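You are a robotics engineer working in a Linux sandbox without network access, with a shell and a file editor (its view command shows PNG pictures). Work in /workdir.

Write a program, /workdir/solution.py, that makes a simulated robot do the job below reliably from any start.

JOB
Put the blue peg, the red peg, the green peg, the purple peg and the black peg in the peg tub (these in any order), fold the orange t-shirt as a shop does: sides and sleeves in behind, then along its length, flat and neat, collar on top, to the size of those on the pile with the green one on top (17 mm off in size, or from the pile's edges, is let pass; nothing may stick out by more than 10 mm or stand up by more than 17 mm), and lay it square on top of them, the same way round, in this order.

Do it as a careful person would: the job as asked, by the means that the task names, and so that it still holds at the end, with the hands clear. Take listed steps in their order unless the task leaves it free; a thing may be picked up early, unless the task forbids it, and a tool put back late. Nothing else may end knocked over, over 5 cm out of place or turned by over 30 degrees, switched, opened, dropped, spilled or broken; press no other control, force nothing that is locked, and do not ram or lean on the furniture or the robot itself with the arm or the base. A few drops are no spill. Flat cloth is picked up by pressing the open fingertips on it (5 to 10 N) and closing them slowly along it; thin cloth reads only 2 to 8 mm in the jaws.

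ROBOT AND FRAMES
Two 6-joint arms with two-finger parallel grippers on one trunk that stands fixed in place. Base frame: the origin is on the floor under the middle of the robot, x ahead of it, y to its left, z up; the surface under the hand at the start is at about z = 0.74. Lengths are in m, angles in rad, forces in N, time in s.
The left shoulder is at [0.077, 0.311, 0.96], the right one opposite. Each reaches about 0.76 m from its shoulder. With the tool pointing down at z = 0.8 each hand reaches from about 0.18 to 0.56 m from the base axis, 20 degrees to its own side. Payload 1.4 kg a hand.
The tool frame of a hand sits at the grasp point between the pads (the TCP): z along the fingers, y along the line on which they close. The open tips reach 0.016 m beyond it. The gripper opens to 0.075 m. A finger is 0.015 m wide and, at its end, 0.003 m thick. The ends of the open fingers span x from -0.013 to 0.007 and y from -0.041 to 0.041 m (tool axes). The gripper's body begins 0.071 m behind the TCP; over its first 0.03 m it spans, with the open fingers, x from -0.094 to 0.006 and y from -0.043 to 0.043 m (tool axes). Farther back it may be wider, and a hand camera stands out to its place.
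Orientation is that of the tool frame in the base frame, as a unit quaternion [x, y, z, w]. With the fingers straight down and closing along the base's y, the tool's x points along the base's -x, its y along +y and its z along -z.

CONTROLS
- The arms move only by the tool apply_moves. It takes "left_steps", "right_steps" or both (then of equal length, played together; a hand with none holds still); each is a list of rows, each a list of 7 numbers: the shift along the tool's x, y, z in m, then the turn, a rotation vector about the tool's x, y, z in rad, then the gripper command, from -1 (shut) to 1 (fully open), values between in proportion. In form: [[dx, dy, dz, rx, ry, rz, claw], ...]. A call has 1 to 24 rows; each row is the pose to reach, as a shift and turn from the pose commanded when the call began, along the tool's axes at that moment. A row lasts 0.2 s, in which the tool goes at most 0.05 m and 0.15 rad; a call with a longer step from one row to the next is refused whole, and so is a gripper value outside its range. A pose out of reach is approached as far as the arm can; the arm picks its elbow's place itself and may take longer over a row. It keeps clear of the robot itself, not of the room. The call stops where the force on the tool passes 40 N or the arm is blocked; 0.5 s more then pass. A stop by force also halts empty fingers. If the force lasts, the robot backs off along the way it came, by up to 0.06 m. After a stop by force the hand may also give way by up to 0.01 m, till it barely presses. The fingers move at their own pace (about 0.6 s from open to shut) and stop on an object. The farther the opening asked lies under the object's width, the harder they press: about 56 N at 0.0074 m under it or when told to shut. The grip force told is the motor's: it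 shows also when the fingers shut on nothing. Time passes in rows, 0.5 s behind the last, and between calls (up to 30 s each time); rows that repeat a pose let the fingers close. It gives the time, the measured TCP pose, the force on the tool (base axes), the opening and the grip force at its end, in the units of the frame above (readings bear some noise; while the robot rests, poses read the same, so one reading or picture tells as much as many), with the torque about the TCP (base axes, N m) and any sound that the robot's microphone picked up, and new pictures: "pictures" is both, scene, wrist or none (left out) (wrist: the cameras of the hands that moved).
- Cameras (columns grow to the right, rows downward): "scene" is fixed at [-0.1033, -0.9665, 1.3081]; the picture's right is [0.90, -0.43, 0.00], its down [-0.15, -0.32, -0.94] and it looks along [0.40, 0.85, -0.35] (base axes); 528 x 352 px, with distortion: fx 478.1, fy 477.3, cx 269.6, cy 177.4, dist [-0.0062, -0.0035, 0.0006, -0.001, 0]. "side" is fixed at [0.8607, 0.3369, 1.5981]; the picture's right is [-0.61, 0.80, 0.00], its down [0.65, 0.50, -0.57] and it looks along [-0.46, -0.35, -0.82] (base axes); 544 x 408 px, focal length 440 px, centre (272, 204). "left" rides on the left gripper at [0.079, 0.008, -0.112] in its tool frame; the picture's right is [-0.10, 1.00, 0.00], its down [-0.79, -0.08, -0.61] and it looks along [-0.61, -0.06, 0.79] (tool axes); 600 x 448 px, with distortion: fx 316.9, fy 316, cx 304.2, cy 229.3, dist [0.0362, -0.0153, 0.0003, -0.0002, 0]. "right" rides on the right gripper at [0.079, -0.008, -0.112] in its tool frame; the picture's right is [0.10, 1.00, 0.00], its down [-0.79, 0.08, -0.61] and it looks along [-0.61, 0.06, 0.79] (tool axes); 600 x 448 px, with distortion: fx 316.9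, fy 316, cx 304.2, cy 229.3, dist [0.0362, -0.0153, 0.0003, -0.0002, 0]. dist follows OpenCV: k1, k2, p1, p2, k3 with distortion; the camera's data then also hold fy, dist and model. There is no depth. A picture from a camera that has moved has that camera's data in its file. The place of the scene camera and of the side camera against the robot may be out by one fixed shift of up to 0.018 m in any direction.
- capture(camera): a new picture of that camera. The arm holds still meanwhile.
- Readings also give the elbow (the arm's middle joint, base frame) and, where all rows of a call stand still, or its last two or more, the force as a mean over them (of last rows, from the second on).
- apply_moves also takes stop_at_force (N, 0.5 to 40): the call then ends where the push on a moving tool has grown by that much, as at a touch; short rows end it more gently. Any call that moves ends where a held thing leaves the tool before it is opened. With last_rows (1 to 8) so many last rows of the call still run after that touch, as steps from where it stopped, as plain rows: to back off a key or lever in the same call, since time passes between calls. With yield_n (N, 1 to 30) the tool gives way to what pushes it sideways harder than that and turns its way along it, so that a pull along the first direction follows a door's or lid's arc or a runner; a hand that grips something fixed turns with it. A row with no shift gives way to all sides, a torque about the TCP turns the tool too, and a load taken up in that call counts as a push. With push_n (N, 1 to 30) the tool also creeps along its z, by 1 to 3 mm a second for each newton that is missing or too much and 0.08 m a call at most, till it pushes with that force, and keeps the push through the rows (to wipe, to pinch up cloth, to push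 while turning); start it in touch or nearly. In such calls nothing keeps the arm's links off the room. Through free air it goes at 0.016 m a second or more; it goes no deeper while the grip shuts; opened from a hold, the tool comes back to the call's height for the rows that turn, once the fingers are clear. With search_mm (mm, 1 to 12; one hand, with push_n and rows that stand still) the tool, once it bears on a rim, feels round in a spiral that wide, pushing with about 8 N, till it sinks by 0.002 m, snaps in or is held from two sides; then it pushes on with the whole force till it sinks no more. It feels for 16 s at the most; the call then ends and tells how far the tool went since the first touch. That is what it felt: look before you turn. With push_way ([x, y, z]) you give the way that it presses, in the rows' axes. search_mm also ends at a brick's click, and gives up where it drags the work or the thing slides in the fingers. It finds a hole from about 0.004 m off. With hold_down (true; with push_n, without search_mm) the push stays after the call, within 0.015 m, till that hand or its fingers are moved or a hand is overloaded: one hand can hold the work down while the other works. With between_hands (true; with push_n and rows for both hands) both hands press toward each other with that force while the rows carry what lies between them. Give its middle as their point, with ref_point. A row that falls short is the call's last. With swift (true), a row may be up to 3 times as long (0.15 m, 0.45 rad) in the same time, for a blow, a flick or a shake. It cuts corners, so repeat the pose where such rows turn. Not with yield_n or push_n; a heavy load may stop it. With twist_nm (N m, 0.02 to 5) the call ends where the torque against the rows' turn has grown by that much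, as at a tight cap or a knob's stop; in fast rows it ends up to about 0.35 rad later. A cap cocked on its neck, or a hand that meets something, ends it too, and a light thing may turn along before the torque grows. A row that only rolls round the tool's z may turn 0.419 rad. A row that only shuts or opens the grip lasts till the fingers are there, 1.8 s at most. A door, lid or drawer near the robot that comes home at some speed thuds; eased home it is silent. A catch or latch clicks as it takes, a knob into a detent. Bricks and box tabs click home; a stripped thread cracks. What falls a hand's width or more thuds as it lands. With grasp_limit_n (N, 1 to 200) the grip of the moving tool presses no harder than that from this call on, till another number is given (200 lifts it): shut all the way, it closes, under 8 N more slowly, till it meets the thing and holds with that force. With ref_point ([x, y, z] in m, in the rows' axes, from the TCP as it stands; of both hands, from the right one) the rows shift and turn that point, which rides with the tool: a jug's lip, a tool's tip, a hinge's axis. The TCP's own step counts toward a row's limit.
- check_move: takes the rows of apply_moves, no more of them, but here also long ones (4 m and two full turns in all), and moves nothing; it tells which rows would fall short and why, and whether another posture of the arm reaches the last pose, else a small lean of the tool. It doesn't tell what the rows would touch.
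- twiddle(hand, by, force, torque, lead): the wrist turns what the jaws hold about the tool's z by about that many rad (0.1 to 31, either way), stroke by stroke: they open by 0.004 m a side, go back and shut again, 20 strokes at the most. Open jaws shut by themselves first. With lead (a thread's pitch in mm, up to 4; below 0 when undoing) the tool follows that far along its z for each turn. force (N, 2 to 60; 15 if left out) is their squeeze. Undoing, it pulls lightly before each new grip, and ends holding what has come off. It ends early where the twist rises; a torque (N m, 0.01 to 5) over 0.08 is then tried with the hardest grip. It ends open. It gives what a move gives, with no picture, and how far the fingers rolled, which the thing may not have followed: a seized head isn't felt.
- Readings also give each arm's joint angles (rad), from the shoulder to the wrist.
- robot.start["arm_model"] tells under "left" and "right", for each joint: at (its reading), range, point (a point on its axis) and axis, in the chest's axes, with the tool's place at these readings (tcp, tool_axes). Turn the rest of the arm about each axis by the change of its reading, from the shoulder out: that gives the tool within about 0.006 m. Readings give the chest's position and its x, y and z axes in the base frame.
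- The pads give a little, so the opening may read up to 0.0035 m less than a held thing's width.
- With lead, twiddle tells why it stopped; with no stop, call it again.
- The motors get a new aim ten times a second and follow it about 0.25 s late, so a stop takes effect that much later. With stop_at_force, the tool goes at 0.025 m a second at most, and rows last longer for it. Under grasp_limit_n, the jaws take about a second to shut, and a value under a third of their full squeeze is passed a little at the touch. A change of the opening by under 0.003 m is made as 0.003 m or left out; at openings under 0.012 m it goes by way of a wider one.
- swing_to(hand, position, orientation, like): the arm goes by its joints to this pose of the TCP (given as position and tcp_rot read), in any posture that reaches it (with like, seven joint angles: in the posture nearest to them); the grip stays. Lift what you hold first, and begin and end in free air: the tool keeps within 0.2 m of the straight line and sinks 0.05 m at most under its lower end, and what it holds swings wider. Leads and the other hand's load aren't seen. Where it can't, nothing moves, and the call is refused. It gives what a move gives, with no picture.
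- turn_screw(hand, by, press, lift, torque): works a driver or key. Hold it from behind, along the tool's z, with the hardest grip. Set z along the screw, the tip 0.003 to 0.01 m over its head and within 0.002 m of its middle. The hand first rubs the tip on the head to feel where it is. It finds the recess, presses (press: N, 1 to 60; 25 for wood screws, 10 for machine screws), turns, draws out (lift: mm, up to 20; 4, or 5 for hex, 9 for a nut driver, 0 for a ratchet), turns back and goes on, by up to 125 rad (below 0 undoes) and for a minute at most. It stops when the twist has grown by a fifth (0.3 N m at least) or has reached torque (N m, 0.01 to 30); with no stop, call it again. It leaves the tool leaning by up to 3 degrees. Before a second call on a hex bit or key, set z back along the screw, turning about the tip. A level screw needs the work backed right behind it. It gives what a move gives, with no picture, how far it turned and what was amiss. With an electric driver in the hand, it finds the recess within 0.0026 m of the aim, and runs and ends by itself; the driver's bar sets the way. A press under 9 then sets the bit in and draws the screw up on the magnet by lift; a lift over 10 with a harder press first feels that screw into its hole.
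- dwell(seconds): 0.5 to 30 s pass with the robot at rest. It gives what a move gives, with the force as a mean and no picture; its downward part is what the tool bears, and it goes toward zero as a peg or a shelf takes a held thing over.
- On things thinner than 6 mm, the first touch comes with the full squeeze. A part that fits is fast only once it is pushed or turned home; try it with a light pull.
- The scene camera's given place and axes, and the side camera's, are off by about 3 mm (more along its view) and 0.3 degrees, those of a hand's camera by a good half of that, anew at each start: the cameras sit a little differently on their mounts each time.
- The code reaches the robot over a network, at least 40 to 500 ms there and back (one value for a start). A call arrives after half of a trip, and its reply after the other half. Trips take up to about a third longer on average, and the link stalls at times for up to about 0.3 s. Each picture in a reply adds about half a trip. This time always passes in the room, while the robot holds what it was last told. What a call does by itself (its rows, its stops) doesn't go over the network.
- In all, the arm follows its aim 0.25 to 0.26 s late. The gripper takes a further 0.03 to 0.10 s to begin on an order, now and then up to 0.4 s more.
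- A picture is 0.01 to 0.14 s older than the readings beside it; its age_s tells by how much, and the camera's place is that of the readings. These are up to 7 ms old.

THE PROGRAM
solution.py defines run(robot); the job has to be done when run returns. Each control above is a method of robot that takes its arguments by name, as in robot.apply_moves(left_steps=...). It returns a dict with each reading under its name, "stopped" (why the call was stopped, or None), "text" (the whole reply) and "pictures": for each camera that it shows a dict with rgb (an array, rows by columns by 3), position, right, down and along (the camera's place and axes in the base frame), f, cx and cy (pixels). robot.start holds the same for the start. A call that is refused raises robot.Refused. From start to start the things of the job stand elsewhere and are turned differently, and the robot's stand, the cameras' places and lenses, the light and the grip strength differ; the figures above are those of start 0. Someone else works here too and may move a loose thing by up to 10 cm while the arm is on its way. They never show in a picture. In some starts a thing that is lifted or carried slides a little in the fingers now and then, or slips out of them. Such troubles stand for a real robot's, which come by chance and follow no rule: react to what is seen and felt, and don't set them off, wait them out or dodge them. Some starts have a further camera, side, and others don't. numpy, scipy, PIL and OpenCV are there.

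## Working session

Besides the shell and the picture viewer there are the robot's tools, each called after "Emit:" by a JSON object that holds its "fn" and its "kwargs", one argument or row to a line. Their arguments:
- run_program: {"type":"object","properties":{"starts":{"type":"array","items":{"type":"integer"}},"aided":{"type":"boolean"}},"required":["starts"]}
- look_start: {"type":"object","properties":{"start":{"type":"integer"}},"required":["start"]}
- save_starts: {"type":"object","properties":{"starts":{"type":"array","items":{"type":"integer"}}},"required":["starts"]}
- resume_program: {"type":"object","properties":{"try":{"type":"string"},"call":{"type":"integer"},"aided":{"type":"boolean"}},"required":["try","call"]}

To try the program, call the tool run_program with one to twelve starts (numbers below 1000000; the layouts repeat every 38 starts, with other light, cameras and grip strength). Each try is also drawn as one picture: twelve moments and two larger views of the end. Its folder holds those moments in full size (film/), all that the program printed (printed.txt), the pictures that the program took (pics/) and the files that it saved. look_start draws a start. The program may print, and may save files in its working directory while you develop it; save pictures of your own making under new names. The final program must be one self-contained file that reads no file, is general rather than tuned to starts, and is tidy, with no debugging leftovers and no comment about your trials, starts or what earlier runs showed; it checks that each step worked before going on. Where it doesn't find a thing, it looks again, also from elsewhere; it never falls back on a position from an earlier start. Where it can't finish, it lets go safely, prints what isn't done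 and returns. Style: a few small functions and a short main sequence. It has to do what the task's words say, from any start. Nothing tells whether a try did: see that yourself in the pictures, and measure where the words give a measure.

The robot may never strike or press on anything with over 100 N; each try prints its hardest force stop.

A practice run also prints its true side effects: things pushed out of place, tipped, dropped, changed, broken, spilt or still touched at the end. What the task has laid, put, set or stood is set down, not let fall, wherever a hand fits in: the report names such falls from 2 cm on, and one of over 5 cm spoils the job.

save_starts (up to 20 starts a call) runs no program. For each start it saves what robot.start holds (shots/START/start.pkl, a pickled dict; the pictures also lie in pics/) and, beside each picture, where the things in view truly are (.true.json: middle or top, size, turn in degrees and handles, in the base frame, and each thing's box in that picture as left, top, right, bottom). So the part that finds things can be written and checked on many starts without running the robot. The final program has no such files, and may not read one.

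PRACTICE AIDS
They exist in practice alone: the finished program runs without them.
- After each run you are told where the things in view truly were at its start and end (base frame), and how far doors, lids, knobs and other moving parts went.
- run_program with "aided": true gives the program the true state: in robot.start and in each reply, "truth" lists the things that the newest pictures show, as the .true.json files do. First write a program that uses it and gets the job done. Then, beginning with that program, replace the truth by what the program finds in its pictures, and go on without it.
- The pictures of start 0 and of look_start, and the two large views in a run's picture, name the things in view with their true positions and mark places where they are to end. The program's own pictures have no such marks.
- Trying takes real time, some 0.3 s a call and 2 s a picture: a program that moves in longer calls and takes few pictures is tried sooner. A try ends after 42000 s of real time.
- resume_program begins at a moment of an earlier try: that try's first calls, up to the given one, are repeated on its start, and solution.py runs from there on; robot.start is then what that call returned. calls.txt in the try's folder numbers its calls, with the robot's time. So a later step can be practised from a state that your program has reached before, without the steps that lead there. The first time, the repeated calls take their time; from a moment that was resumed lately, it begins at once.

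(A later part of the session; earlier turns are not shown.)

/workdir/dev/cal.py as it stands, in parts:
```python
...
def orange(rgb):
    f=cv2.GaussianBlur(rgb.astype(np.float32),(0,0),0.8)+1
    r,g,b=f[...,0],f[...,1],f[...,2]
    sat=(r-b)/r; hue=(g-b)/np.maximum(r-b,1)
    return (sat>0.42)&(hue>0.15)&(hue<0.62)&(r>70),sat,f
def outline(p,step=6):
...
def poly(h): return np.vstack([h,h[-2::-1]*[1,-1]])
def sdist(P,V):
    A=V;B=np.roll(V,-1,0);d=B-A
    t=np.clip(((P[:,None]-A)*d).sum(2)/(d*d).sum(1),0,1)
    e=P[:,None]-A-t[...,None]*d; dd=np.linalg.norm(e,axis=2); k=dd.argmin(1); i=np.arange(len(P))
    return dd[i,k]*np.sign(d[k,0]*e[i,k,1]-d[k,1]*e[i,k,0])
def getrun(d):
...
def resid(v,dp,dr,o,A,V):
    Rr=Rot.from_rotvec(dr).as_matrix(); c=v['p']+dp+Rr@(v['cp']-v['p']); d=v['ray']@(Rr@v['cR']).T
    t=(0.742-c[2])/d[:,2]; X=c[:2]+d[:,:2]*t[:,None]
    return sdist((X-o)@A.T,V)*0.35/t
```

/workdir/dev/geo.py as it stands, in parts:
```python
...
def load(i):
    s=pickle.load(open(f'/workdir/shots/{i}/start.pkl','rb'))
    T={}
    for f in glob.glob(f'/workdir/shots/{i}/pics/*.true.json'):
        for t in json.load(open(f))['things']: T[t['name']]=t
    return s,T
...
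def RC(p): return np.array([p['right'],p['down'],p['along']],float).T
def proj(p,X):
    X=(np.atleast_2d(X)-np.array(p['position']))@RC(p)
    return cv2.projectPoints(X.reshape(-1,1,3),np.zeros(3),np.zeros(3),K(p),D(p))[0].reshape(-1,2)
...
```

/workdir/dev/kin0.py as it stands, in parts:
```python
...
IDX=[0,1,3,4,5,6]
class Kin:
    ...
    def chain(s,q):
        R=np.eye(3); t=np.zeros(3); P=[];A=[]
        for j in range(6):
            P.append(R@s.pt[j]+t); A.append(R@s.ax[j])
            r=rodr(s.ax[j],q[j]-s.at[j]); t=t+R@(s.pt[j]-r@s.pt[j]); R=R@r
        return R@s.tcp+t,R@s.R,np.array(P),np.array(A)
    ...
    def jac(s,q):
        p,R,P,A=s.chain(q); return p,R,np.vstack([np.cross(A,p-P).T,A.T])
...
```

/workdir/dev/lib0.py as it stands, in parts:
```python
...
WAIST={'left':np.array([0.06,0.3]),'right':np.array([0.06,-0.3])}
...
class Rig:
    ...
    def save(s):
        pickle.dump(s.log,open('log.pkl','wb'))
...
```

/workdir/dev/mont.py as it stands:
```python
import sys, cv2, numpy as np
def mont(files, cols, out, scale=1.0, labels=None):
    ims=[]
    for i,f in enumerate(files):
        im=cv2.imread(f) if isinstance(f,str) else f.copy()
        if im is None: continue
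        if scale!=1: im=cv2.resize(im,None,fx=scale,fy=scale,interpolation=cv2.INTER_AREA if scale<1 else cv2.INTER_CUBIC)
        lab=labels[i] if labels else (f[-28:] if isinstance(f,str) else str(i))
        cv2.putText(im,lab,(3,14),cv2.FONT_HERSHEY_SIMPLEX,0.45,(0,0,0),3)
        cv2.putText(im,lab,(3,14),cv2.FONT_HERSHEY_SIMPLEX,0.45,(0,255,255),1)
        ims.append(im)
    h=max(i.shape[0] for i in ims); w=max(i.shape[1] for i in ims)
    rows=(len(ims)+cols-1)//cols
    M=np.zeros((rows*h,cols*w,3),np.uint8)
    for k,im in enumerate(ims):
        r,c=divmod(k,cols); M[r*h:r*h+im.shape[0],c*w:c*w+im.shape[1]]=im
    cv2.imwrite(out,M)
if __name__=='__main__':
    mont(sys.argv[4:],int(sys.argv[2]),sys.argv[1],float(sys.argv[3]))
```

View /workdir/dev/a.png

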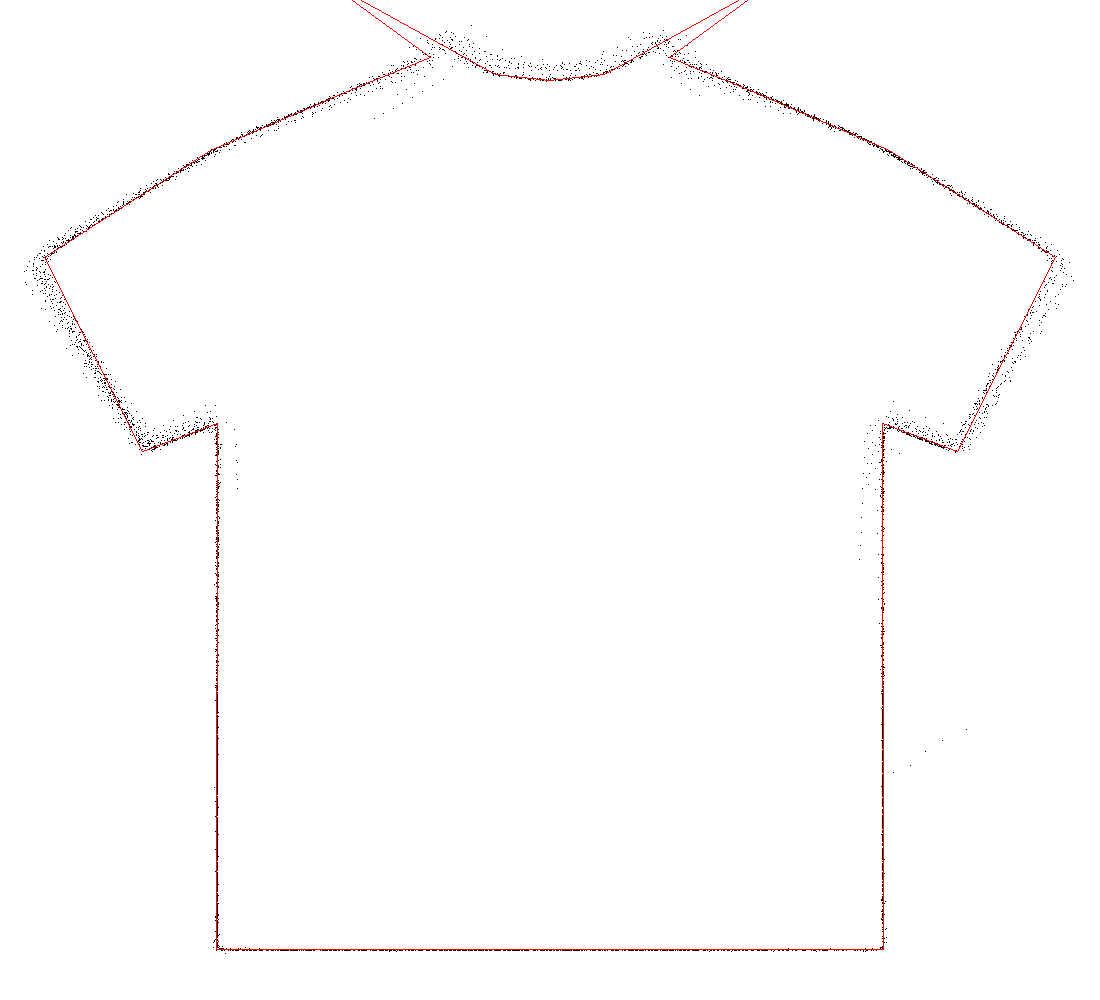

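```bash
cd /workdir; sed -i 's/(hue>0.15)&(hue<0.62)/(hue>0.15)\&(hue<0.55)/' dev/cal.py; cat > dev/c2.py <<'E'
exec(open('/workdir/dev/cal.py').read())
half=np.array([[0,0.1665],[0.265,0.1665],[0.250,0.204],[0.346,0.2535],[0.400,0.17],[0.445,0.066],[0.456,0.055],[0.442,0.03],[0.438,0.0]])
data=[]
for i in range(38):
    s,T=load(i); p=s['pictures']['side']
    if p['position'][1]<0.0: continue
    c=np.array(T['orange t-shirt']['own_corners'])[:,:2]
    o=(c[0]+c[1])/2; v=(c[1]-c[0])+(c[2]-c[3]); v/=np.linalg.norm(v); A=np.array([[v[1],-v[0]],v])
    ray=outline(p,2); data.append([dict(ray=ray,p=np.array(p['position']),cp=np.array(p['position']),cR=RC(p)),o,A])
for it in range(3):
    pts=[]
    for v,o,A in data:
        f=lambda x: np.r_[resid(v,x[:3],x[3:],o,A,poly(half))*3000,x[:3]*300,x[3:]*500]
        x=least_squares(f,np.zeros(6),loss='soft_l1',f_scale=1).x
        Rr=Rot.from_rotvec(x[3:]).as_matrix(); c=v['p']+x[:3]; d=v['ray']@(Rr@v['cR']).T
        t=(0.742-c[2])/d[:,2]; pts.append(((c[:2]+d[:,:2]*t[:,None])-o)@A.T)
    P=np.vstack(pts)
    def f(x):
        h=half+x.reshape(-1,2); return np.r_[sdist(P,poly(h))*1000,x*1000,x[[0,1,-1]]*1e5]
    half=half+least_squares(f,np.zeros(half.size),loss='cauchy',f_scale=1).x.reshape(-1,2)
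print(half.round(4).tolist())
im=np.full((1000,1100,3),255,np.uint8)
for x in P: cv2.circle(im,(int(550-x[1]*2000),int(950-x[0]*2000)),0,(0,0,0))
cv2.polylines(im,[np.int32(np.c_[550-poly(half)[:,1]*2000,950-poly(half)[:,0]*2000])],True,(0,0,255))
cv2.imwrite('/workdir/dev/a.png',im[:500]); np.save('/workdir/dev/half.npy',half)
E
python3 dev/c2.py 2>&1 | grep -v Warn
cat > dev/c3.py <<'E'
exec(open('/workdir/dev/cal.py').read())
half=np.load('/workdir/dev/half.npy'); VV=poly(half)
def err(v,k,x,mode):
    p,R,J=v['pRJ']
    dq=x[:6].copy()
    if mode>=2: dq[1:4]+=x[12:15]*np.hypot(*(p[:2]-v['P'][1:4,:2]).T)*0+x[12:15]*v['lev']
    if mode>=3: dq+=x[15:21]*np.tanh(v['tau']/np.array([.3,.3,.3,.1,.1,.05]))
    d=J@dq
    return d[:3]+R@x[6:9],d[3:]+R@x[9:12]
for i in (2,9,12,24,28):
    st,V,o,A=getrun(f'/workdir/runs/005_start{i}')
    for h in WAIST:
        k=Kin(st,h); W=[v for v in V if v['h']==h]
        for v in W:
            v['pRJ']=k.jac(v['q']); p,R,P,Ax=k.chain(v['q']); v['P']=P
            com=p-0.16*R[:,2]
            lev=np.array([np.cross(Ax[j],com-P[j])[2] for j in (1,2,3)]); v['lev']=-lev
            v['tau']=v['pRJ'][2].T@v['F']
        print(i,h,'fk err mm',np.round(max(np.linalg.norm(v['pRJ'][0]-v['p']) for v in W)*1000,1))
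        for mode in (0,1,2,3):
            pr=np.r_[[20]*6,[500]*3,[300 if mode==0 else 20]*3,[10]*3,[50]*6]
            def f(x): return np.r_[np.concatenate([resid(v,*err(v,k,x,mode),o,A,VV)[::2] for v in W])*1000,x*pr]
            x=np.zeros(21)
            for sc in (10,1): x=least_squares(f,x,loss='soft_l1' if sc>1 else 'cauchy',f_scale=sc,max_nfev=15).x
            e=np.abs(f(x)[:-21])
            print('  ',mode,'med %.2f p90 %.2f'%(np.median(e),np.percentile(e,90)),'dq',np.degrees(x[:6]).round(1),'tp',(x[6:9]*1000).round(1),'tr',np.degrees(x[9:12]).round(1),np.degrees(x[12:15]).round(1) if mode>1 else '',np.degrees(x[15:]).round(1) if mode>2 else '')
E
time python3 dev/c3.py 2>&1 | grep -v Warn
```

```text
[[0.0, 0.1647], [0.2688, 0.1647], [0.2509, 0.2045], [0.3444, 0.2625], [0.4028, 0.1653], [0.4424, 0.0674], [0.4536, 0.0543], [0.4428, 0.0311], [0.439, 0.0]]
2 left fk err mm 0.9
   0 med 2.25 p90 20.35 dq [ 0.9 -2.9  7.4 -6.2  0.5  2.1] tp [-5.7  7.  -5.4] tr [-0.5  0.4 -0. ]  
   1 med 2.35 p90 20.76 dq [ 1.  -2.9  7.6 -6.3  0.7  0.1] tp [-6.8  5.6 -5.6] tr [-0.4  0.6 -2. ]  
   2 med 2.04 p90 15.72 dq [ 1.1 -5.1  3.3 -2.   0.5 -3.9] tp [-9.5 -1.  24.1] tr [-1.3  1.3 -6.3] [-2.  11.2 22.8] 
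   3 med 1.23 p90 11.73 dq [ 1.8 -5.8 -0.5 -0.4  1.7 -5.7] tp [-6.3  3.  20.6] tr [-0.1  0.3 -8.3] [ 4.2 17.6 14.1] [-0.  -0.8  1.5 -1.5 -0.3  0.2]
2 right fk err mm 1.0
   0 med 1.38 p90 5.49 dq [ 0.5  0.4  0.5 -2.5  0.4 -2.4] tp [  9.6   1.9 -10.9] tr [ 0. -2. -0.]  
   1 med 1.38 p90 5.46 dq [ 0.5  0.4  0.5 -2.4  0.4 -0.5] tp [  9.6   0.5 -10.9] tr [ 0.  -2.  -1.9]  
   2 med 1.32 p90 5.28 dq [ 0.3 -2.8  4.8 -2.2  0.1  0.1] tp [4.5 1.6 0. ] tr [ 0.4 -0.9 -2.4] [  3.2 -12.3  27.2] 
   3 med 0.97 p90 4.05 dq [ 0.6 -4.3  5.1 -1.3  0.3  0. ] tp [2.6 1.1 6.3] tr [ 0.5 -1.  -1.8] [  3.4 -11.9  27.6] [ 0.2  0.2  0.7 -1.3 -0.1  0.7]
9 left fk err mm 0.9
   0 med 4.94 p90 22.55 dq [ -1.4  15.3 -18.5  10.6   2.1  -2.7] tp [  1.1 -12.1 -31.9] tr [-1.3 -2.2  0.3]  
   1 med 5.19 p90 21.53 dq [ -1.6  15.4 -18.6  10.3   2.   -3.2] tp [  0.5 -13.1 -33.7] tr [-1.2 -2.  -0.1]  
   2 med 1.92 p90 11.16 dq [ -0.2 -14.4  66.   -0.4   2.5  -0.8] tp [-0.2  0.1 13.7] tr [-1.4 -0.1  3. ] [  38.3 -270.4  554.2] 
   3 med 1.42 p90 7.67 dq [-0.1 -7.4 49.2  6.   3.4 -0.7] tp [ 5.5 -7.3 15.9] tr [-1.  -0.9  2.7] [  29.3 -235.3  476.9] [ 0.2  2.2 -3.4  1.6  0.1  0. ]
9 right fk err mm 0.7
   0 med 1.59 p90 3.69 dq [ 0.6  0.3  1.2 -1.5  1.1  2.3] tp [ 1.2 -0.6 -7.6] tr [-0.5 -0.4  0. ]  
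   1 med 1.59 p90 3.74 dq [ 0.5  0.3  1.2 -1.4  1.1  1.2] tp [ 1.3 -0.  -7.1] tr [-0.5 -0.4  1.2]  
   2 med 1.02 p90 4.69 dq [ 0.6 -1.9  1.1 -1.4  1.1  1.8] tp [-0.6  0.6  0.5] tr [-0.2  0.1  0.5] [1.7 4.3 5.9] 
   3 med 0.72 p90 2.91 dq [ 0.3 -1.4  1.7 -0.6  0.7  2.1] tp [0.  1.4 0.7] tr [-0.1 -0.2 -0.1] [ 1.4 -1.4  2.4] [ 0.2  0.  -0.  -0.2  0.2 -0. ]
12 left fk err mm 0.8
   0 med 1.43 p90 4.73 dq [ 0.3  5.8 -2.  -0.6  3.9  1.2] tp [  4.4  -2.4 -34.5] tr [-0.1 -0.1  0. ]  
   1 med 1.44 p90 4.71 dq [ 0.3  5.8 -2.1 -0.6  3.9  1.6] tp [  4.5  -2.2 -34.4] tr [-0.1 -0.1  0.4]  
   2 med 1.07 p90 4.12 dq [-0.3  6.9 -9.  -4.1  3.5  1. ] tp [ -0.7  -4.1 -41.5] tr [-0.1  0.8  0.4] [ -5.   42.3 -52.9] 
   3 med 0.76 p90 2.64 dq [ -0.1   5.3 -12.3  -1.9   3.7   0.8] tp [ -0.7  -6.6 -31.4] tr [-0.4  0.8  0.1] [ -2.5  49.2 -51. ] [-0.1  0.1 -0.4  0.4  0.1 -0.1]
12 right fk err mm 0.8
   0 med 1.14 p90 4.10 dq [ 1.2  0.2  1.2 -2.3  2.4 -2.2] tp [ 2.3  0.2 -8.7] tr [-0.3 -0.5 -0. ]  
   1 med 1.14 p90 4.10 dq [ 1.2  0.2  1.2 -2.3  2.4 -1.6] tp [ 2.3 -0.4 -8.7] tr [-0.3 -0.5 -0.7]  
   2 med 0.98 p90 3.58 dq [ 1.2 -0.1  2.7 -1.7  2.5 -1.4] tp [ 3.5 -0.3 -7.8] tr [-0.4 -0.7 -0.7] [ 0.6 -8.   7.6] 
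   3 med 0.66 p90 2.37 dq [ 1.1 -0.6  1.8 -1.5  2.4 -1.4] tp [ 2.  -0.2 -5.6] tr [-0.2 -0.7 -0.9] [ 0.5 -3.6  0.9] [ 0.4 -0.2  0.2 -0.2 -0.  -0.1]
24 left fk err mm 1.2
   0 med 1.26 p90 4.98 dq [-0.2 -0.2 -0.4  1.1  0.8  3.1] tp [ 1.4 -4.8  6.7] tr [-0.5 -0.2 -0. ]  
   1 med 1.26 p90 5.00 dq [-0.2 -0.3 -0.4  1.1  0.8  2.7] tp [ 1.4 -5.1  6.8] tr [-0.5 -0.2 -0.4]  
   2 med 1.28 p90 4.63 dq [-0.2  0.   2.2  0.7  0.8  2.8] tp [ 1.3 -4.3  7. ] tr [-0.4 -0.3 -0.2] [-0.4 -9.6 13.9] 
   3 med 0.92 p90 4.65 dq [ 0.1 -2.4  7.7 -0.3  1.   3.4] tp [-2.2 -2.5 10.8] tr [-0.4 -0.   0.1] [  3.  -25.2  28.3] [ 0.2  0.1 -0.8  0.7 -0.2  0.1]
24 right fk err mm 0.9
   0 med 1.16 p90 4.09 dq [-0.1  0.  -0.1 -1.3  0.8 -2.8] tp [ 8.2  2.7 -2.5] tr [ 0.4 -1.4 -0. ]  
   1 med 1.15 p90 4.14 dq [-0.2  0.  -0.2 -1.3  0.8 -0.2] tp [ 8.2  0.9 -2.6] tr [ 0.4 -1.4 -2.6]  
   2 med 1.00 p90 3.62 dq [ 0.2 -2.2  2.1 -2.   1.2 -1.9] tp [ 4.7 -0.4 -1. ] tr [-0.1 -0.7 -0.8] [ 2.4 -2.2  1.4] 
   3 med 0.85 p90 3.27 dq [ 0.9 -3.1  2.8 -2.   1.8 -2.3] tp [ 3.7 -1.8  2.5] tr [-0.4 -0.6  0.2] [ 3.1 -3.2  0.2] [-0.  -0.   0.  -0.2  0.3 -0.1]
28 left fk err mm 0.7
   0 med 0.96 p90 3.30 dq [ 0.1  0.9  1.1 -2.9 -0.9  0.8] tp [ -1.4   0.7 -17.7] tr [ 0.4 -0.2 -0. ]  
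   1 med 0.95 p90 3.29 dq [ 0.1  0.9  1.  -2.9 -0.9  0.2] tp [ -1.3   0.3 -17.7] tr [ 0.4 -0.2 -0.7]  
   2 med 0.78 p90 3.08 dq [ 0.1  0.6 -1.5 -1.3 -0.9  0.9] tp [  1.3  -0.8 -13.8] tr [ 0.3 -0.5  0.2] [1.3 4.4 1.9] 
   3 med 0.69 p90 3.61 dq [-0.1  0.5  0.8 -2.2 -1.2  0.6] tp [ -0.1  -0.3 -13.7] tr [ 0.3 -0.3 -0.1] [ 0.6 -1.  12. ] [-0.1 -0.4  0.5 -0.2  0.1  0.1]
28 right fk err mm 0.9
   0 med 1.42 p90 5.66 dq [ 1.4  0.   1.1 -1.3  2.6  0.7] tp [-2.6 -2.3 -7.1] tr [-0.6  0.3  0. ]  
   1 med 1.42 p90 5.66 dq [ 1.4  0.   1.1 -1.3  2.6 -0.5] tp [-2.6 -1.4 -7.1] tr [-0.6  0.3  1.2]  
   2 med 1.42 p90 5.66 dq [ 1.4 -0.5  1.6 -1.4  2.6 -0.4] tp [-3.4 -1.2 -6.3] tr [-0.6  0.4  1.2] [ 0.6 -0.9  3.1] 
   3 med 0.77 p90 4.86 dq [ 0.1  0.   1.6  1.7  1.3 -0.8] tp [ 2.7 -0.9  2.2] tr [-0.1 -0.3  0.4] [  0.2 -12.9  24. ] [ 0.5  0.3 -0.1 -0.3  0.1  0. ]
real	0m40.974s
user	1m7.648s
sys	0m0.263s
```

View /workdir/dev/a.png

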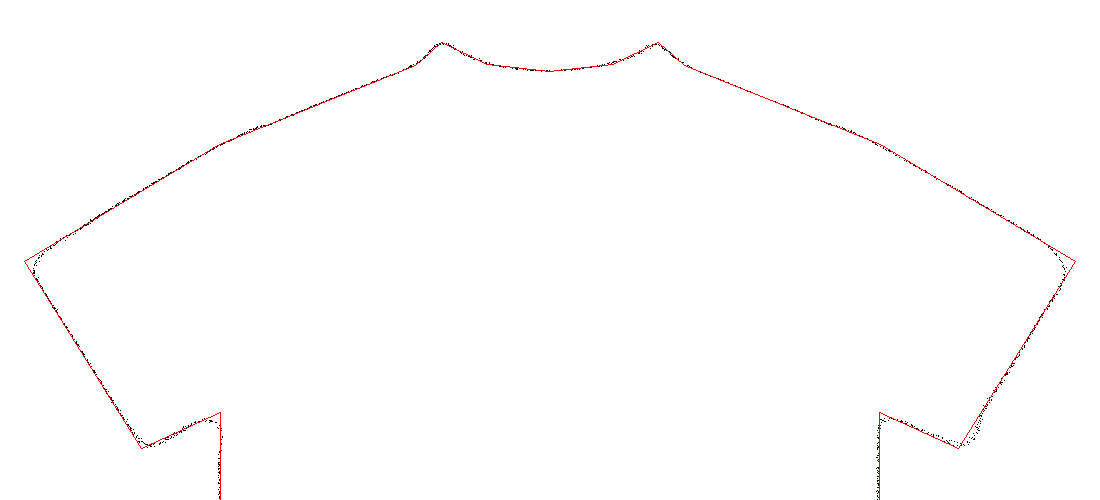

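```bash
cd /workdir; cat > dev/c4.py <<'E'
exec(open('/workdir/dev/cal.py').read())
from mont import mont
ims=[]
for i in (2,9):
    st,V,o,A=getrun(f'/workdir/runs/005_start{i}')
    for v in [v for v in V if v['h']=='left'][:6]:
        p=v['pic']; im=p['rgb'][...,::-1].copy()
        for u in proj(p,v['cp']+v['ray']@v['cR'].T): cv2.circle(im,(int(u[0]),int(u[1])),2,(255,0,0),-1)
        ims.append(im)
mont(ims,4,'/workdir/dev/a.png',0.7)
E
python3 dev/c4.py 2>&1 | grep -v Warn
```

```text
(no output)
```

View /workdir/dev/a.png

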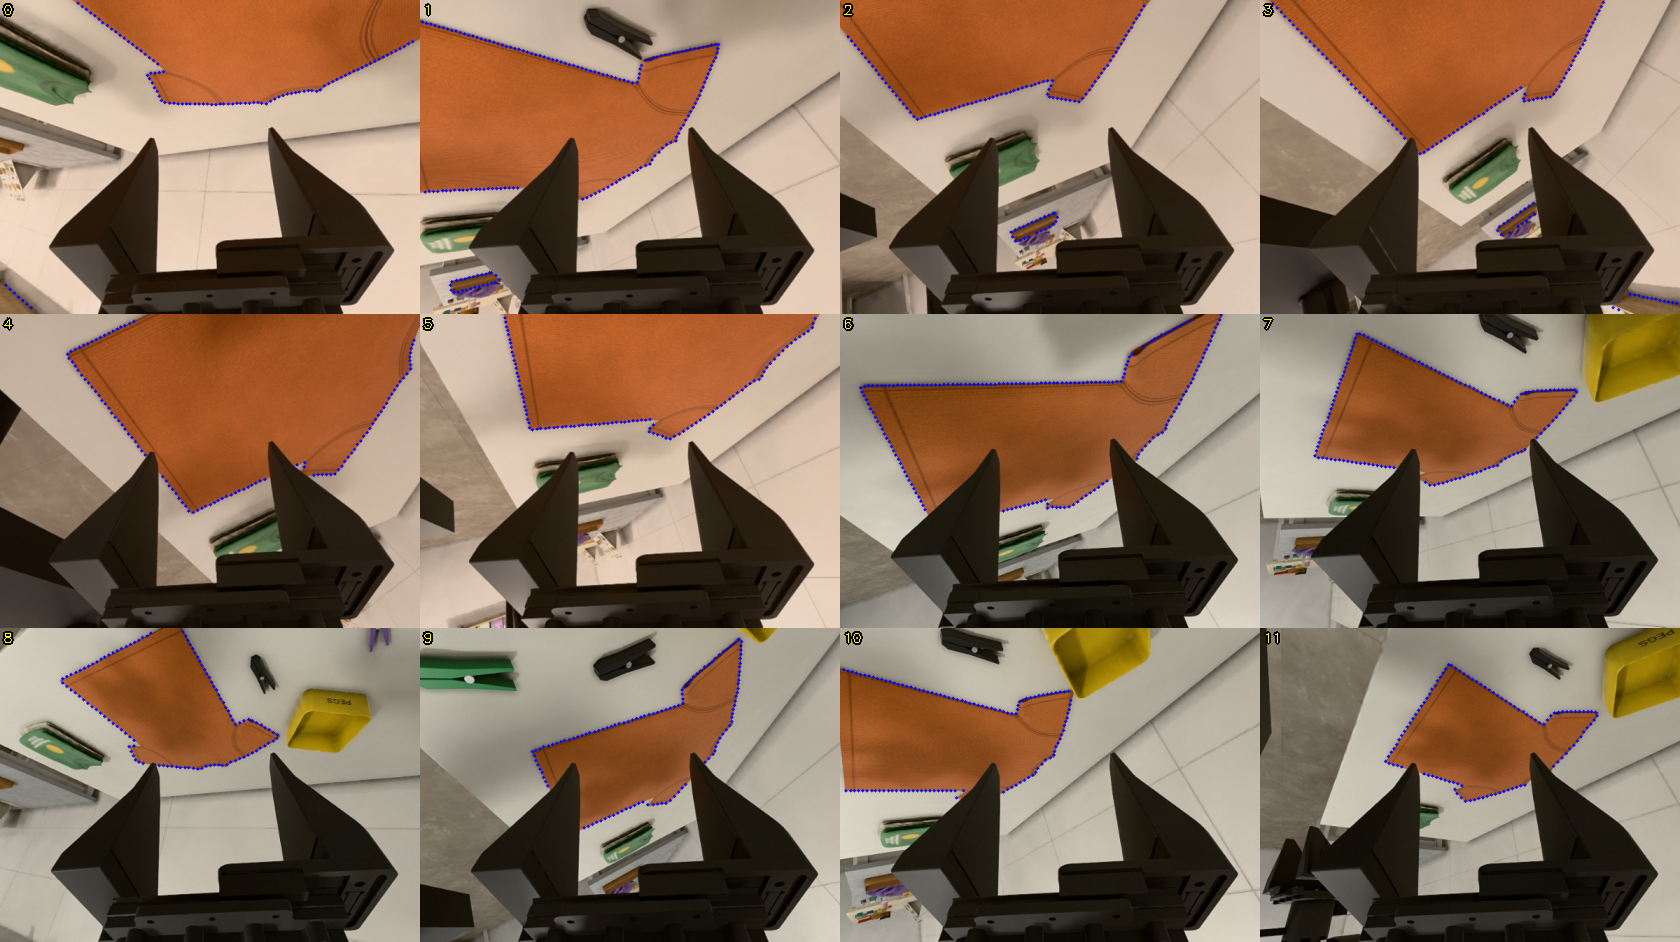

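```bash
cd /workdir; cat >> dev/cal.py <<'E'
def sdn(P,V):
    A=V;d=np.roll(V,-1,0)-A
    t=np.clip(((P[:,None]-A)*d).sum(2)/(d*d).sum(1),0,1)
    e=P[:,None]-A-t[...,None]*d; k=(e*e).sum(2).argmin(1)
    return A[k],(A+d)[k]
def match(v,dp,dr,o,A,V):
    Rr=Rot.from_rotvec(dr).as_matrix(); c=v['p']+dp+Rr@(v['cp']-v['p']); d=v['ray']@(Rr@v['cR']).T
    t=(0.742-c[2])/d[:,2]; X=c[:2]+d[:,:2]*t[:,None]
    a,b=sdn((X-o)@A.T,V); z=np.full((len(a),1),0.742)
    v['a']=np.c_[a@A+o,z]; v['b']=np.c_[b@A+o,z]
def angres(v,dp,dr):
    Rr=Rot.from_rotvec(dr).as_matrix(); c=v['p']+dp+Rr@(v['cp']-v['p']); d=v['ray']@(Rr@v['cR']).T
    n=np.cross(v['a']-c,v['b']-c); n/=np.linalg.norm(n,axis=1)[:,None]
    return (n*d).sum(1)/np.linalg.norm(d,axis=1)*317
E
cat > dev/c3.py <<'E'
exec(open('/workdir/dev/cal.py').read())
half=np.array([[0.0, 0.166], [0.267, 0.166], [0.2505, 0.2045], [0.3444, 0.2615], [0.4028, 0.1653], [0.4424, 0.0674], [0.4536, 0.0543], [0.4428, 0.0311], [0.439, 0.0]]); VV=poly(half)
def err(v,x,mode):
    p,R,J=v['pRJ']
    dq=x[:6].copy()
    if mode>=1: dq[1:4]+=x[12:15]*v['lev']
    if mode>=2: dq+=x[15:21]*np.tanh(v['tau']/np.array([.3,.3,.3,.1,.1,.05]))
    d=J@dq; rc=v['cR']@x[9:12]
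    return d[:3]+v['cR']@x[6:9]+np.cross(rc,p-v['cp']),d[3:]+rc
for i in (2,9,12,24,28):
    st,V,o,A=getrun(f'/workdir/runs/005_start{i}')
    for h in WAIST:
        k=Kin(st,h); W=[]
        for v in V:
            if v['h']!=h: continue
            d=v['ray']@v['cR'].T; v['ray']=v['ray'][-d[:,2]/np.linalg.norm(d,axis=1)>0.55]
            if len(v['ray'])<20: continue
            W.append(v)
            v['pRJ']=k.jac(v['q']); p,R,P,Ax=k.chain(v['q']); v['P']=P
            com=p-0.16*R[:,2]
            v['lev']=-np.array([np.cross(Ax[j],com-P[j])[2] for j in (1,2,3)])
            v['tau']=v['pRJ'][2].T@v['F']
        print(i,h,len(W)); x=np.zeros(21)
        for mode in (0,1,2):
            pr=np.r_[[100]*3,[50]*3,[1500]*3,[700]*3,[30]*3,[200]*6]
            def f(x): return np.r_[np.concatenate([angres(v,*err(v,x,mode))[::2] for v in W]),x*pr]
            for sc in (10,3,1):
                for v in W: match(v,*err(v,x,mode),o,A,VV)
                x=least_squares(f,x,loss='soft_l1',f_scale=sc,max_nfev=8).x
            e=np.abs(f(x)[:-21]); tp=np.array([err(v,x,mode)[0] for v in W])*1000
            print('  ',mode,'px med %.2f p90 %.2f'%(np.median(e),np.percentile(e,90)),'dq',np.degrees(x[:6]).round(1),'cp',(x[6:9]*1000).round(1),'cr',np.degrees(x[9:12]).round(1),np.degrees(x[12:15]).round(1) if mode>0 else '',np.degrees(x[15:]).round(1) if mode>1 else '', 'tip',tp.mean(0).round(0))
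E
time python3 dev/c3.py 2>&1 | grep -v Warn
```

```text
2 left 10
   0 px med 0.89 p90 3.20 dq [ 0.7 -3.1  6.5 -4.9  0.2  1.6] cp [4.6 6.4 2. ] cr [0.6 0.7 0. ]   tip [-4. -1. -2.]
   1 px med 0.96 p90 3.24 dq [ 1.  -0.3 -0.2 -2.7  0.6  1.5] cp [0.4 0.7 5.2] cr [0.1 1.3 0. ] [-5.1 17.3 -2.9]  tip [-5. -4. -3.]
   2 px med 0.73 p90 2.16 dq [ 0.5 -0.7 -0.2 -2.2  0.   1.5] cp [5.8 1.4 1.7] cr [-0.1  0.5  0. ] [-1.8 13.6 -0.9] [-0.1 -0.6  1.  -1.1  0.1 -0.1] tip [-0. -1. -2.]
2 right 16
   0 px med 0.77 p90 2.70 dq [ 0.1  0.2  0.8 -2.5 -0.2 -2.7] cp [  2.2  -4.6 -13.5] cr [-1.8 -0.2 -0.3]   tip [-1.  0.  5.]
   1 px med 0.82 p90 2.48 dq [ 0.2 -2.   2.3 -3.1 -0.  -2.7] cp [  0.8  -3.2 -10.1] cr [-1.3 -0.  -0.1] [ 2.5 -0.4  1.4]  tip [-3. -1.  5.]
   2 px med 0.74 p90 1.77 dq [ 0.2 -4.   2.1 -2.6 -0.1 -2.1] cp [ 1.5 -3.7 -2.9] cr [-0.8 -0.2 -0.4] [3.9 3.  2.1] [ 0.   0.4  0.2 -0.8  0.   0.5] tip [-4. -0.  4.]
9 left 10
   0 px med 2.45 p90 11.85 dq [ -8.4   6.3 -13.9  13.4  -5.8  -9. ] cp [-12.5   0.8 -26.8] cr [-3.2 -0.   0. ]   tip [22. 56. 21.]
   1 px med 1.70 p90 6.08 dq [-5.6  0.1 15.  10.2 -3.  -6.3] cp [-10.9  -0.4 -15.3] cr [-1.6  0.1  0.9] [  12.8 -109.5  245.4]  tip [14. 39. 18.]
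   2 px med 0.92 p90 3.20 dq [-4.3 13.2  8.2 15.3 -0.8 -7. ] cp [-14.4  -1.4 -22.7] cr [-1.7  0.   0.1] [  -0.3 -129.1  290.6] [ 0.8  1.2 -2.9  1.9 -0.2  0.9] tip [21. 25. 15.]
9 right 16
   0 px med 0.73 p90 2.23 dq [ 0.8 -0.1  0.7 -0.5  1.4  2.7] cp [ 1.6  1.2 -1.8] cr [-0.3  0.2  0.1]   tip [-1.  4. -0.]
   1 px med 0.73 p90 2.15 dq [ 0.8 -0.5  0.5 -0.5  1.4  2.6] cp [ 2.   0.4 -0.9] cr [-0.3  0.2  0. ] [0.3 1.3 1.4]  tip [-1.  5. -1.]
   2 px med 0.44 p90 1.34 dq [ 0.2 -0.4  1.4 -0.6  0.6  2. ] cp [ 2.3  1.2 -2. ] cr [-0.3 -0.  -0. ] [ 0.5 -1.8 -1.1] [ 0.2  0.  -0.1 -0.   0.2  0. ] tip [-2.  3. -0.]
12 left 10
   0 px med 1.15 p90 2.42 dq [-0.3  4.8 -3.7  1.9  3.2  0.6] cp [ -2.5   7.8 -17.4] cr [-0.   0.1  0.2]   tip [ 8.  8. -1.]
   1 px med 1.23 p90 2.11 dq [-0.5  2.4 -6.7  2.1  3.2  0.3] cp [-3.1  0.  -3.9] cr [-0.   0.   0.1] [-0.7 18.8 -2.1]  tip [ 7. 10. -5.]
   2 px med 0.77 p90 1.71 dq [-0.3  1.  -7.7  2.   3.5  0.5] cp [-4.2 -0.3 -1.4] cr [0.1 0.  0.1] [ 1.3 25.  -1.2] [-0.   0.2 -0.4  0.4  0.1  0.2] tip [ 5.  9. -5.]
12 right 16
   0 px med 0.66 p90 1.79 dq [ 1.1 -0.3  0.8 -1.4  2.3 -2.2] cp [ 0.5  0.  -4.3] cr [-0.7  0.1  0. ]   tip [ 1. -0.  2.]
   1 px med 0.64 p90 1.68 dq [ 1.1 -0.6  2.5 -1.1  2.4 -2.2] cp [ 0.4  0.3 -4. ] cr [-0.6  0.2  0. ] [ 1.  -8.1  5.6]  tip [ 1. -0.  3.]
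   2 px med 0.49 p90 1.34 dq [ 1.  -0.8  1.4 -1.3  2.1 -2.3] cp [ 1.2  1.  -2.8] cr [-0.4  0.  -0. ] [ 1.  -2.5  0.5] [ 0.3 -0.1  0.1 -0.1  0.1  0.2] tip [ 1. -0.  3.]
24 left 10
   0 px med 0.82 p90 1.91 dq [-0.2 -0.5  0.6  0.1  0.5  3.2] cp [-2.9 -5.2  0.5] cr [-0.4  0.2  0.6]   tip [-1.  0. -3.]
   1 px med 0.81 p90 1.91 dq [-0.2 -0.5  0.7  0.1  0.5  3.2] cp [-2.9 -5.2  0.6] cr [-0.4  0.2  0.6] [ 0.1 -0.1  0.9]  tip [-1.  0. -3.]
   2 px med 0.51 p90 1.98 dq [ 0.1 -0.3 -0.   0.3  0.8  2.9] cp [-0.3 -2.3  0.5] cr [-0.2  0.   0. ] [ 1.  -0.4  4.5] [ 0.2  0.3 -1.   0.9 -0.2 -0.1] tip [-0.  0. -2.]
24 right 16
   0 px med 0.80 p90 2.02 dq [ 0.2 -0.3  0.1 -1.1  1.  -2.4] cp [ 2.5 -6.  -6.4] cr [-1.2 -0.1 -0.4]   tip [-1. -1.  3.]
   1 px med 0.76 p90 1.82 dq [ 0.4 -2.4  2.7 -2.1  1.3 -2.4] cp [ 1.8 -1.2 -4.4] cr [-0.5 -0.1 -0.1] [ 3.  -4.   4.1]  tip [-2. -1.  5.]
   2 px med 0.51 p90 1.45 dq [ 0.6 -3.9  2.4 -1.9  1.4 -2.2] cp [ 1.3 -3.6  0. ] cr [-0.4 -0.1 -0.1] [ 4.4 -0.4 -2.2] [-0.1  0.2 -0.1 -0.2  0.3 -0.1] tip [-3. -1.  4.]
28 left 9
   0 px med 0.29 p90 0.95 dq [-0.3 -0.1  1.1 -2.1 -1.6  0.5] cp [ -0.6   2.  -10.2] cr [-0.8 -0.  -0. ]   tip [-4.  2.  4.]
   1 px med 0.34 p90 0.93 dq [-0.3 -2.3  0.7 -1.6 -1.6  0.4] cp [-0.7  1.1 -4.5] cr [-0.5 -0.   0. ] [3.7 3.  3.6]  tip [-4.  1.  5.]
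   2 px med 0.33 p90 0.89 dq [-0.4 -3.2  1.  -1.7 -1.7  0.3] cp [-0.9  1.1 -2.3] cr [-0.3 -0.   0. ] [4.7 3.4 2.1] [ 0.1 -0.  -0.1  0.1  0.   0. ] tip [-4.  1.  5.]
28 right 16
   0 px med 1.09 p90 2.58 dq [ 0.9 -0.1  1.1 -1.2  2.2  0.5] cp [-1.9  4.4 -3.7] cr [0.  0.3 0.1]   tip [-1. -1.  1.]
   1 px med 0.97 p90 2.56 dq [ 0.8 -1.2  0.8 -1.3  2.   0.4] cp [-1.6  3.  -1.3] cr [0.1 0.3 0.1] [1.2 3.6 0.4]  tip [-2. -2. -0.]
   2 px med 0.60 p90 1.79 dq [ 0.5 -0.4  0.6 -0.3  1.6  0.1] cp [-0.   0.6  0. ] cr [-0.3 -0.  -0.1] [-0.1  0.2  1.5] [ 0.5  0.  -0.1 -0.1  0.1  0.2] tip [-1. -1.  0.]
real	0m10.244s
user	0m14.287s
sys	0m0.166s
```

```bash
cd /workdir; cat > dev/c5.py <<'E'
exec(open('/workdir/dev/cal.py').read())
for i in (2,9,12,24,28):
    d=f'/workdir/runs/005_start{i}'; st=pickle.load(open(d+'/start.pkl','rb')); L=pickle.load(open(d+'/log.pkl','rb'))
    for h in WAIST:
        k=Kin(st,h); E=[];T=[];Dq=[]; prev=k.at; G=[]
        for tag,cmd,r in L:
            q=np.array(r[h+'_joint angles'])[IDX]
            if h in r.get('pictures',{}):
                p,R,J=k.jac(q); pm=np.array(r[h+'_position']); Rm=Rot.from_quat(r[h+'_tcp_rot']).as_matrix()
                e=np.linalg.solve(J,np.r_[cmd[h][0]-pm,Rot.from_matrix(cmd[h][1]@Rm.T).as_rotvec()])
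                E.append(e); T.append(-J.T@np.r_[r[h+'_contact_force'],r[h+'_wrist_torque']]); Dq.append(q-prev)
            prev=q
        E,T,Dq=map(np.array,(E,T,Dq))
        fit=[np.polyfit(T[:,j],E[:,j],1) for j in range(6)]
        res=np.array([E[:,j]-np.polyval(fit[j],T[:,j]) for j in range(6)]).T
        print(i,h[0],'kp',np.array([1/f[0] for f in fit]).round(0),'off',np.degrees([f[1] for f in fit]).round(1),'res',np.degrees(res.std(0)).round(2),'band',np.degrees(np.median(E*np.sign(Dq),0)).round(2))
        if i==9 and h=='right': print(np.c_[np.degrees(E),T,np.degrees(Dq)].round(1))
E
python3 dev/c5.py
```

```text
2 l kp [-350.  -39.  124.  -78.   12.   28.] off [ 0.  -0.6 -0.2 -0.4 -0.  -0.1] res [0.34 0.78 0.81 0.88 0.57 1.13] band [0.27 1.42 0.7  1.2  0.22 1.2 ]
2 r kp [ 60. -36.  70. -72.  29.  17.] off [ 0.1 -0.1 -0.  -0.2 -0.4 -0.2] res [0.32 1.01 0.49 1.26 0.65 0.98] band [0.28 1.25 1.11 1.51 0.54 1.02]
9 l kp [110. -99.  72. -51.  25.  41.] off [-0.   0.  -0.3  0.1 -0.3  0.4] res [0.38 1.57 1.96 1.36 0.32 1.01] band [0.29 1.36 1.22 1.7  0.73 1.09]
9 r kp [121. -46.  79. -58.  29. 114.] off [-0.2 -0.3  0.4 -0.2 -0.5  0. ] res [0.4  0.89 0.88 1.13 0.75 1.  ] band [0.38 0.79 0.9  1.44 0.91 0.97]
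[[  -0.3    0.4    2.8   -2.7   -1.3   -1.4   -0.5    1.2    0.8    0.2    0.    -0.   -15.4    1.8   -0.5  -38.8    5.3  -79.1]
 [   0.4   -1.8    0.6   -1.4   -1.2    1.2    0.6    0.1    1.     0.7   -0.3   -0.1    6.3    1.6   12.4  -11.5   -7.1  120. ]
 [  -0.6   -0.7   -0.1    1.4   -0.8    0.7   -0.4   -0.6   -0.8   -0.3    0.1    0.1   -1.8  -17.2   -8.7   29.5   -0.4    1.2]
 [  -0.4   -1.7    1.7   -1.9    0.1   -1.2   -0.4    0.4    1.2    0.8    0.2    0.1  -16.9  -15.7   22.3  -10.4    7.   -92.2]
 [   0.2    0.4    0.8    0.6   -1.     1.     0.4   -0.8   -2.    -1.7   -0.2   -0.1   18.2   34.2  -56.8   25.4   -2.2   21.7]
 [  -0.8   -0.6    1.    -1.6   -1.3    0.9   -0.1    0.6    1.5    0.9    0.1   -0.1  -14.4  -38.6   43.7   -9.8   -5.9   61. ]
 [   0.3    1.3   -2.1    1.9    0.8    0.7   -0.    -0.8   -1.3   -0.7   -0.1    0.2    0.3   37.2  -21.4   16.3    2.5   12.5]
 [   0.4   -1.5    0.8   -1.4   -0.9   -1.1   -0.1    0.7    1.8    1.3   -0.     0.     9.9   -9.    -0.8  -15.9    3.3  -67.3]
 [  -0.3    1.8   -2.1    1.8   -0.9    1.2   -0.4   -1.    -2.    -1.9   -0.     0.3  -13.1   43.1  -38.5   22.7   -1.5   80.7]
 [   0.2   -0.3    1.3    0.6   -1.1   -1.4    0.1    0.1    0.7    0.6   -0.1    0.1   39.8  -86.3   97.6  -45.6    8.7 -127.8]
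 [  -0.9    0.3   -0.7   -0.9   -1.1    0.3    0.3   -0.3   -1.2   -0.9   -0.2   -0.   -35.4   30.    -8.4   -5.8   -5.8   27.4]
 [  -0.3    0.1   -0.3    1.5   -1.1    0.5    0.2   -0.5   -1.5   -0.9   -0.1    0.    23.1    3.4  -32.    35.9   -2.4   33.4]
 [  -0.5    0.9   -0.8    1.3   -1.     0.9    0.1   -0.3   -1.5   -1.1   -0.2    0.2   -4.5    8.4  -13.     5.8   -1.2   34.8]
 [  -0.4   -1.7    1.4   -2.    -0.9    0.7    0.1    0.6    1.9    1.3   -0.1   -0.1   -8.9   -2.6   12.5  -23.1   -1.6    6.1]
 [  -0.4    1.5   -1.2    1.4    0.6   -1.1   -0.2   -1.    -2.    -1.6    0.1    0.   -18.5   28.6  -40.4   14.     0.6  -30.7]
 [   0.4   -1.9    1.6    0.8    1.2   -0.9    0.1    0.4    1.2    0.9   -0.     0.1   43.9  -18.6   33.8   -3.6    1.5  -80.3]]
12 l kp [ 101. -378.   77.  -80.  289. -358.] off [ 0.2  0.1 -0.1 -0.7  0.8 -0.2] res [0.27 1.39 0.56 0.94 0.58 1.06] band [0.37 1.35 0.64 1.07 0.44 1.08]
12 r kp [ 55. -35.  60. -52.  25.  10.] off [ 0.  -0.2 -0.1  0.1  0.1 -0.3] res [0.26 0.96 0.46 1.15 0.7  0.76] band [0.37 1.3  1.2  1.6  0.71 0.98]
24 l kp [ 307.  -36.  111. -117.   24.   29.] off [ 0.  -0.7  0.2 -0.4  0.3 -0. ] res [0.26 0.97 0.36 1.16 0.93 0.96] band [0.24 1.47 0.98 1.29 0.75 1.07]
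24 r kp [ 99. -78.  68. -53.  15.  68.] off [-0.1 -0.1 -0.2  0.  -0.3  0.1] res [0.2  1.15 0.33 0.67 0.8  1.22] band [0.25 1.19 1.01 1.29 0.98 1.3 ]
28 l kp [ 98. -34.  68. -64.  16. -14.] off [ 0.2 -0.7 -0.3 -0.1  0.1  0.3] res [0.37 1.2  0.33 1.41 0.75 1.01] band [0.43 1.55 1.26 1.59 0.71 1.11]
28 r kp [ 56. -48.  78. -49.  31.  31.] off [-0.   0.1 -0.1  0.1  0.   0.2] res [0.23 0.79 0.47 0.97 0.69 0.89] band [0.27 1.06 0.97 1.27 0.64 0.99]
```

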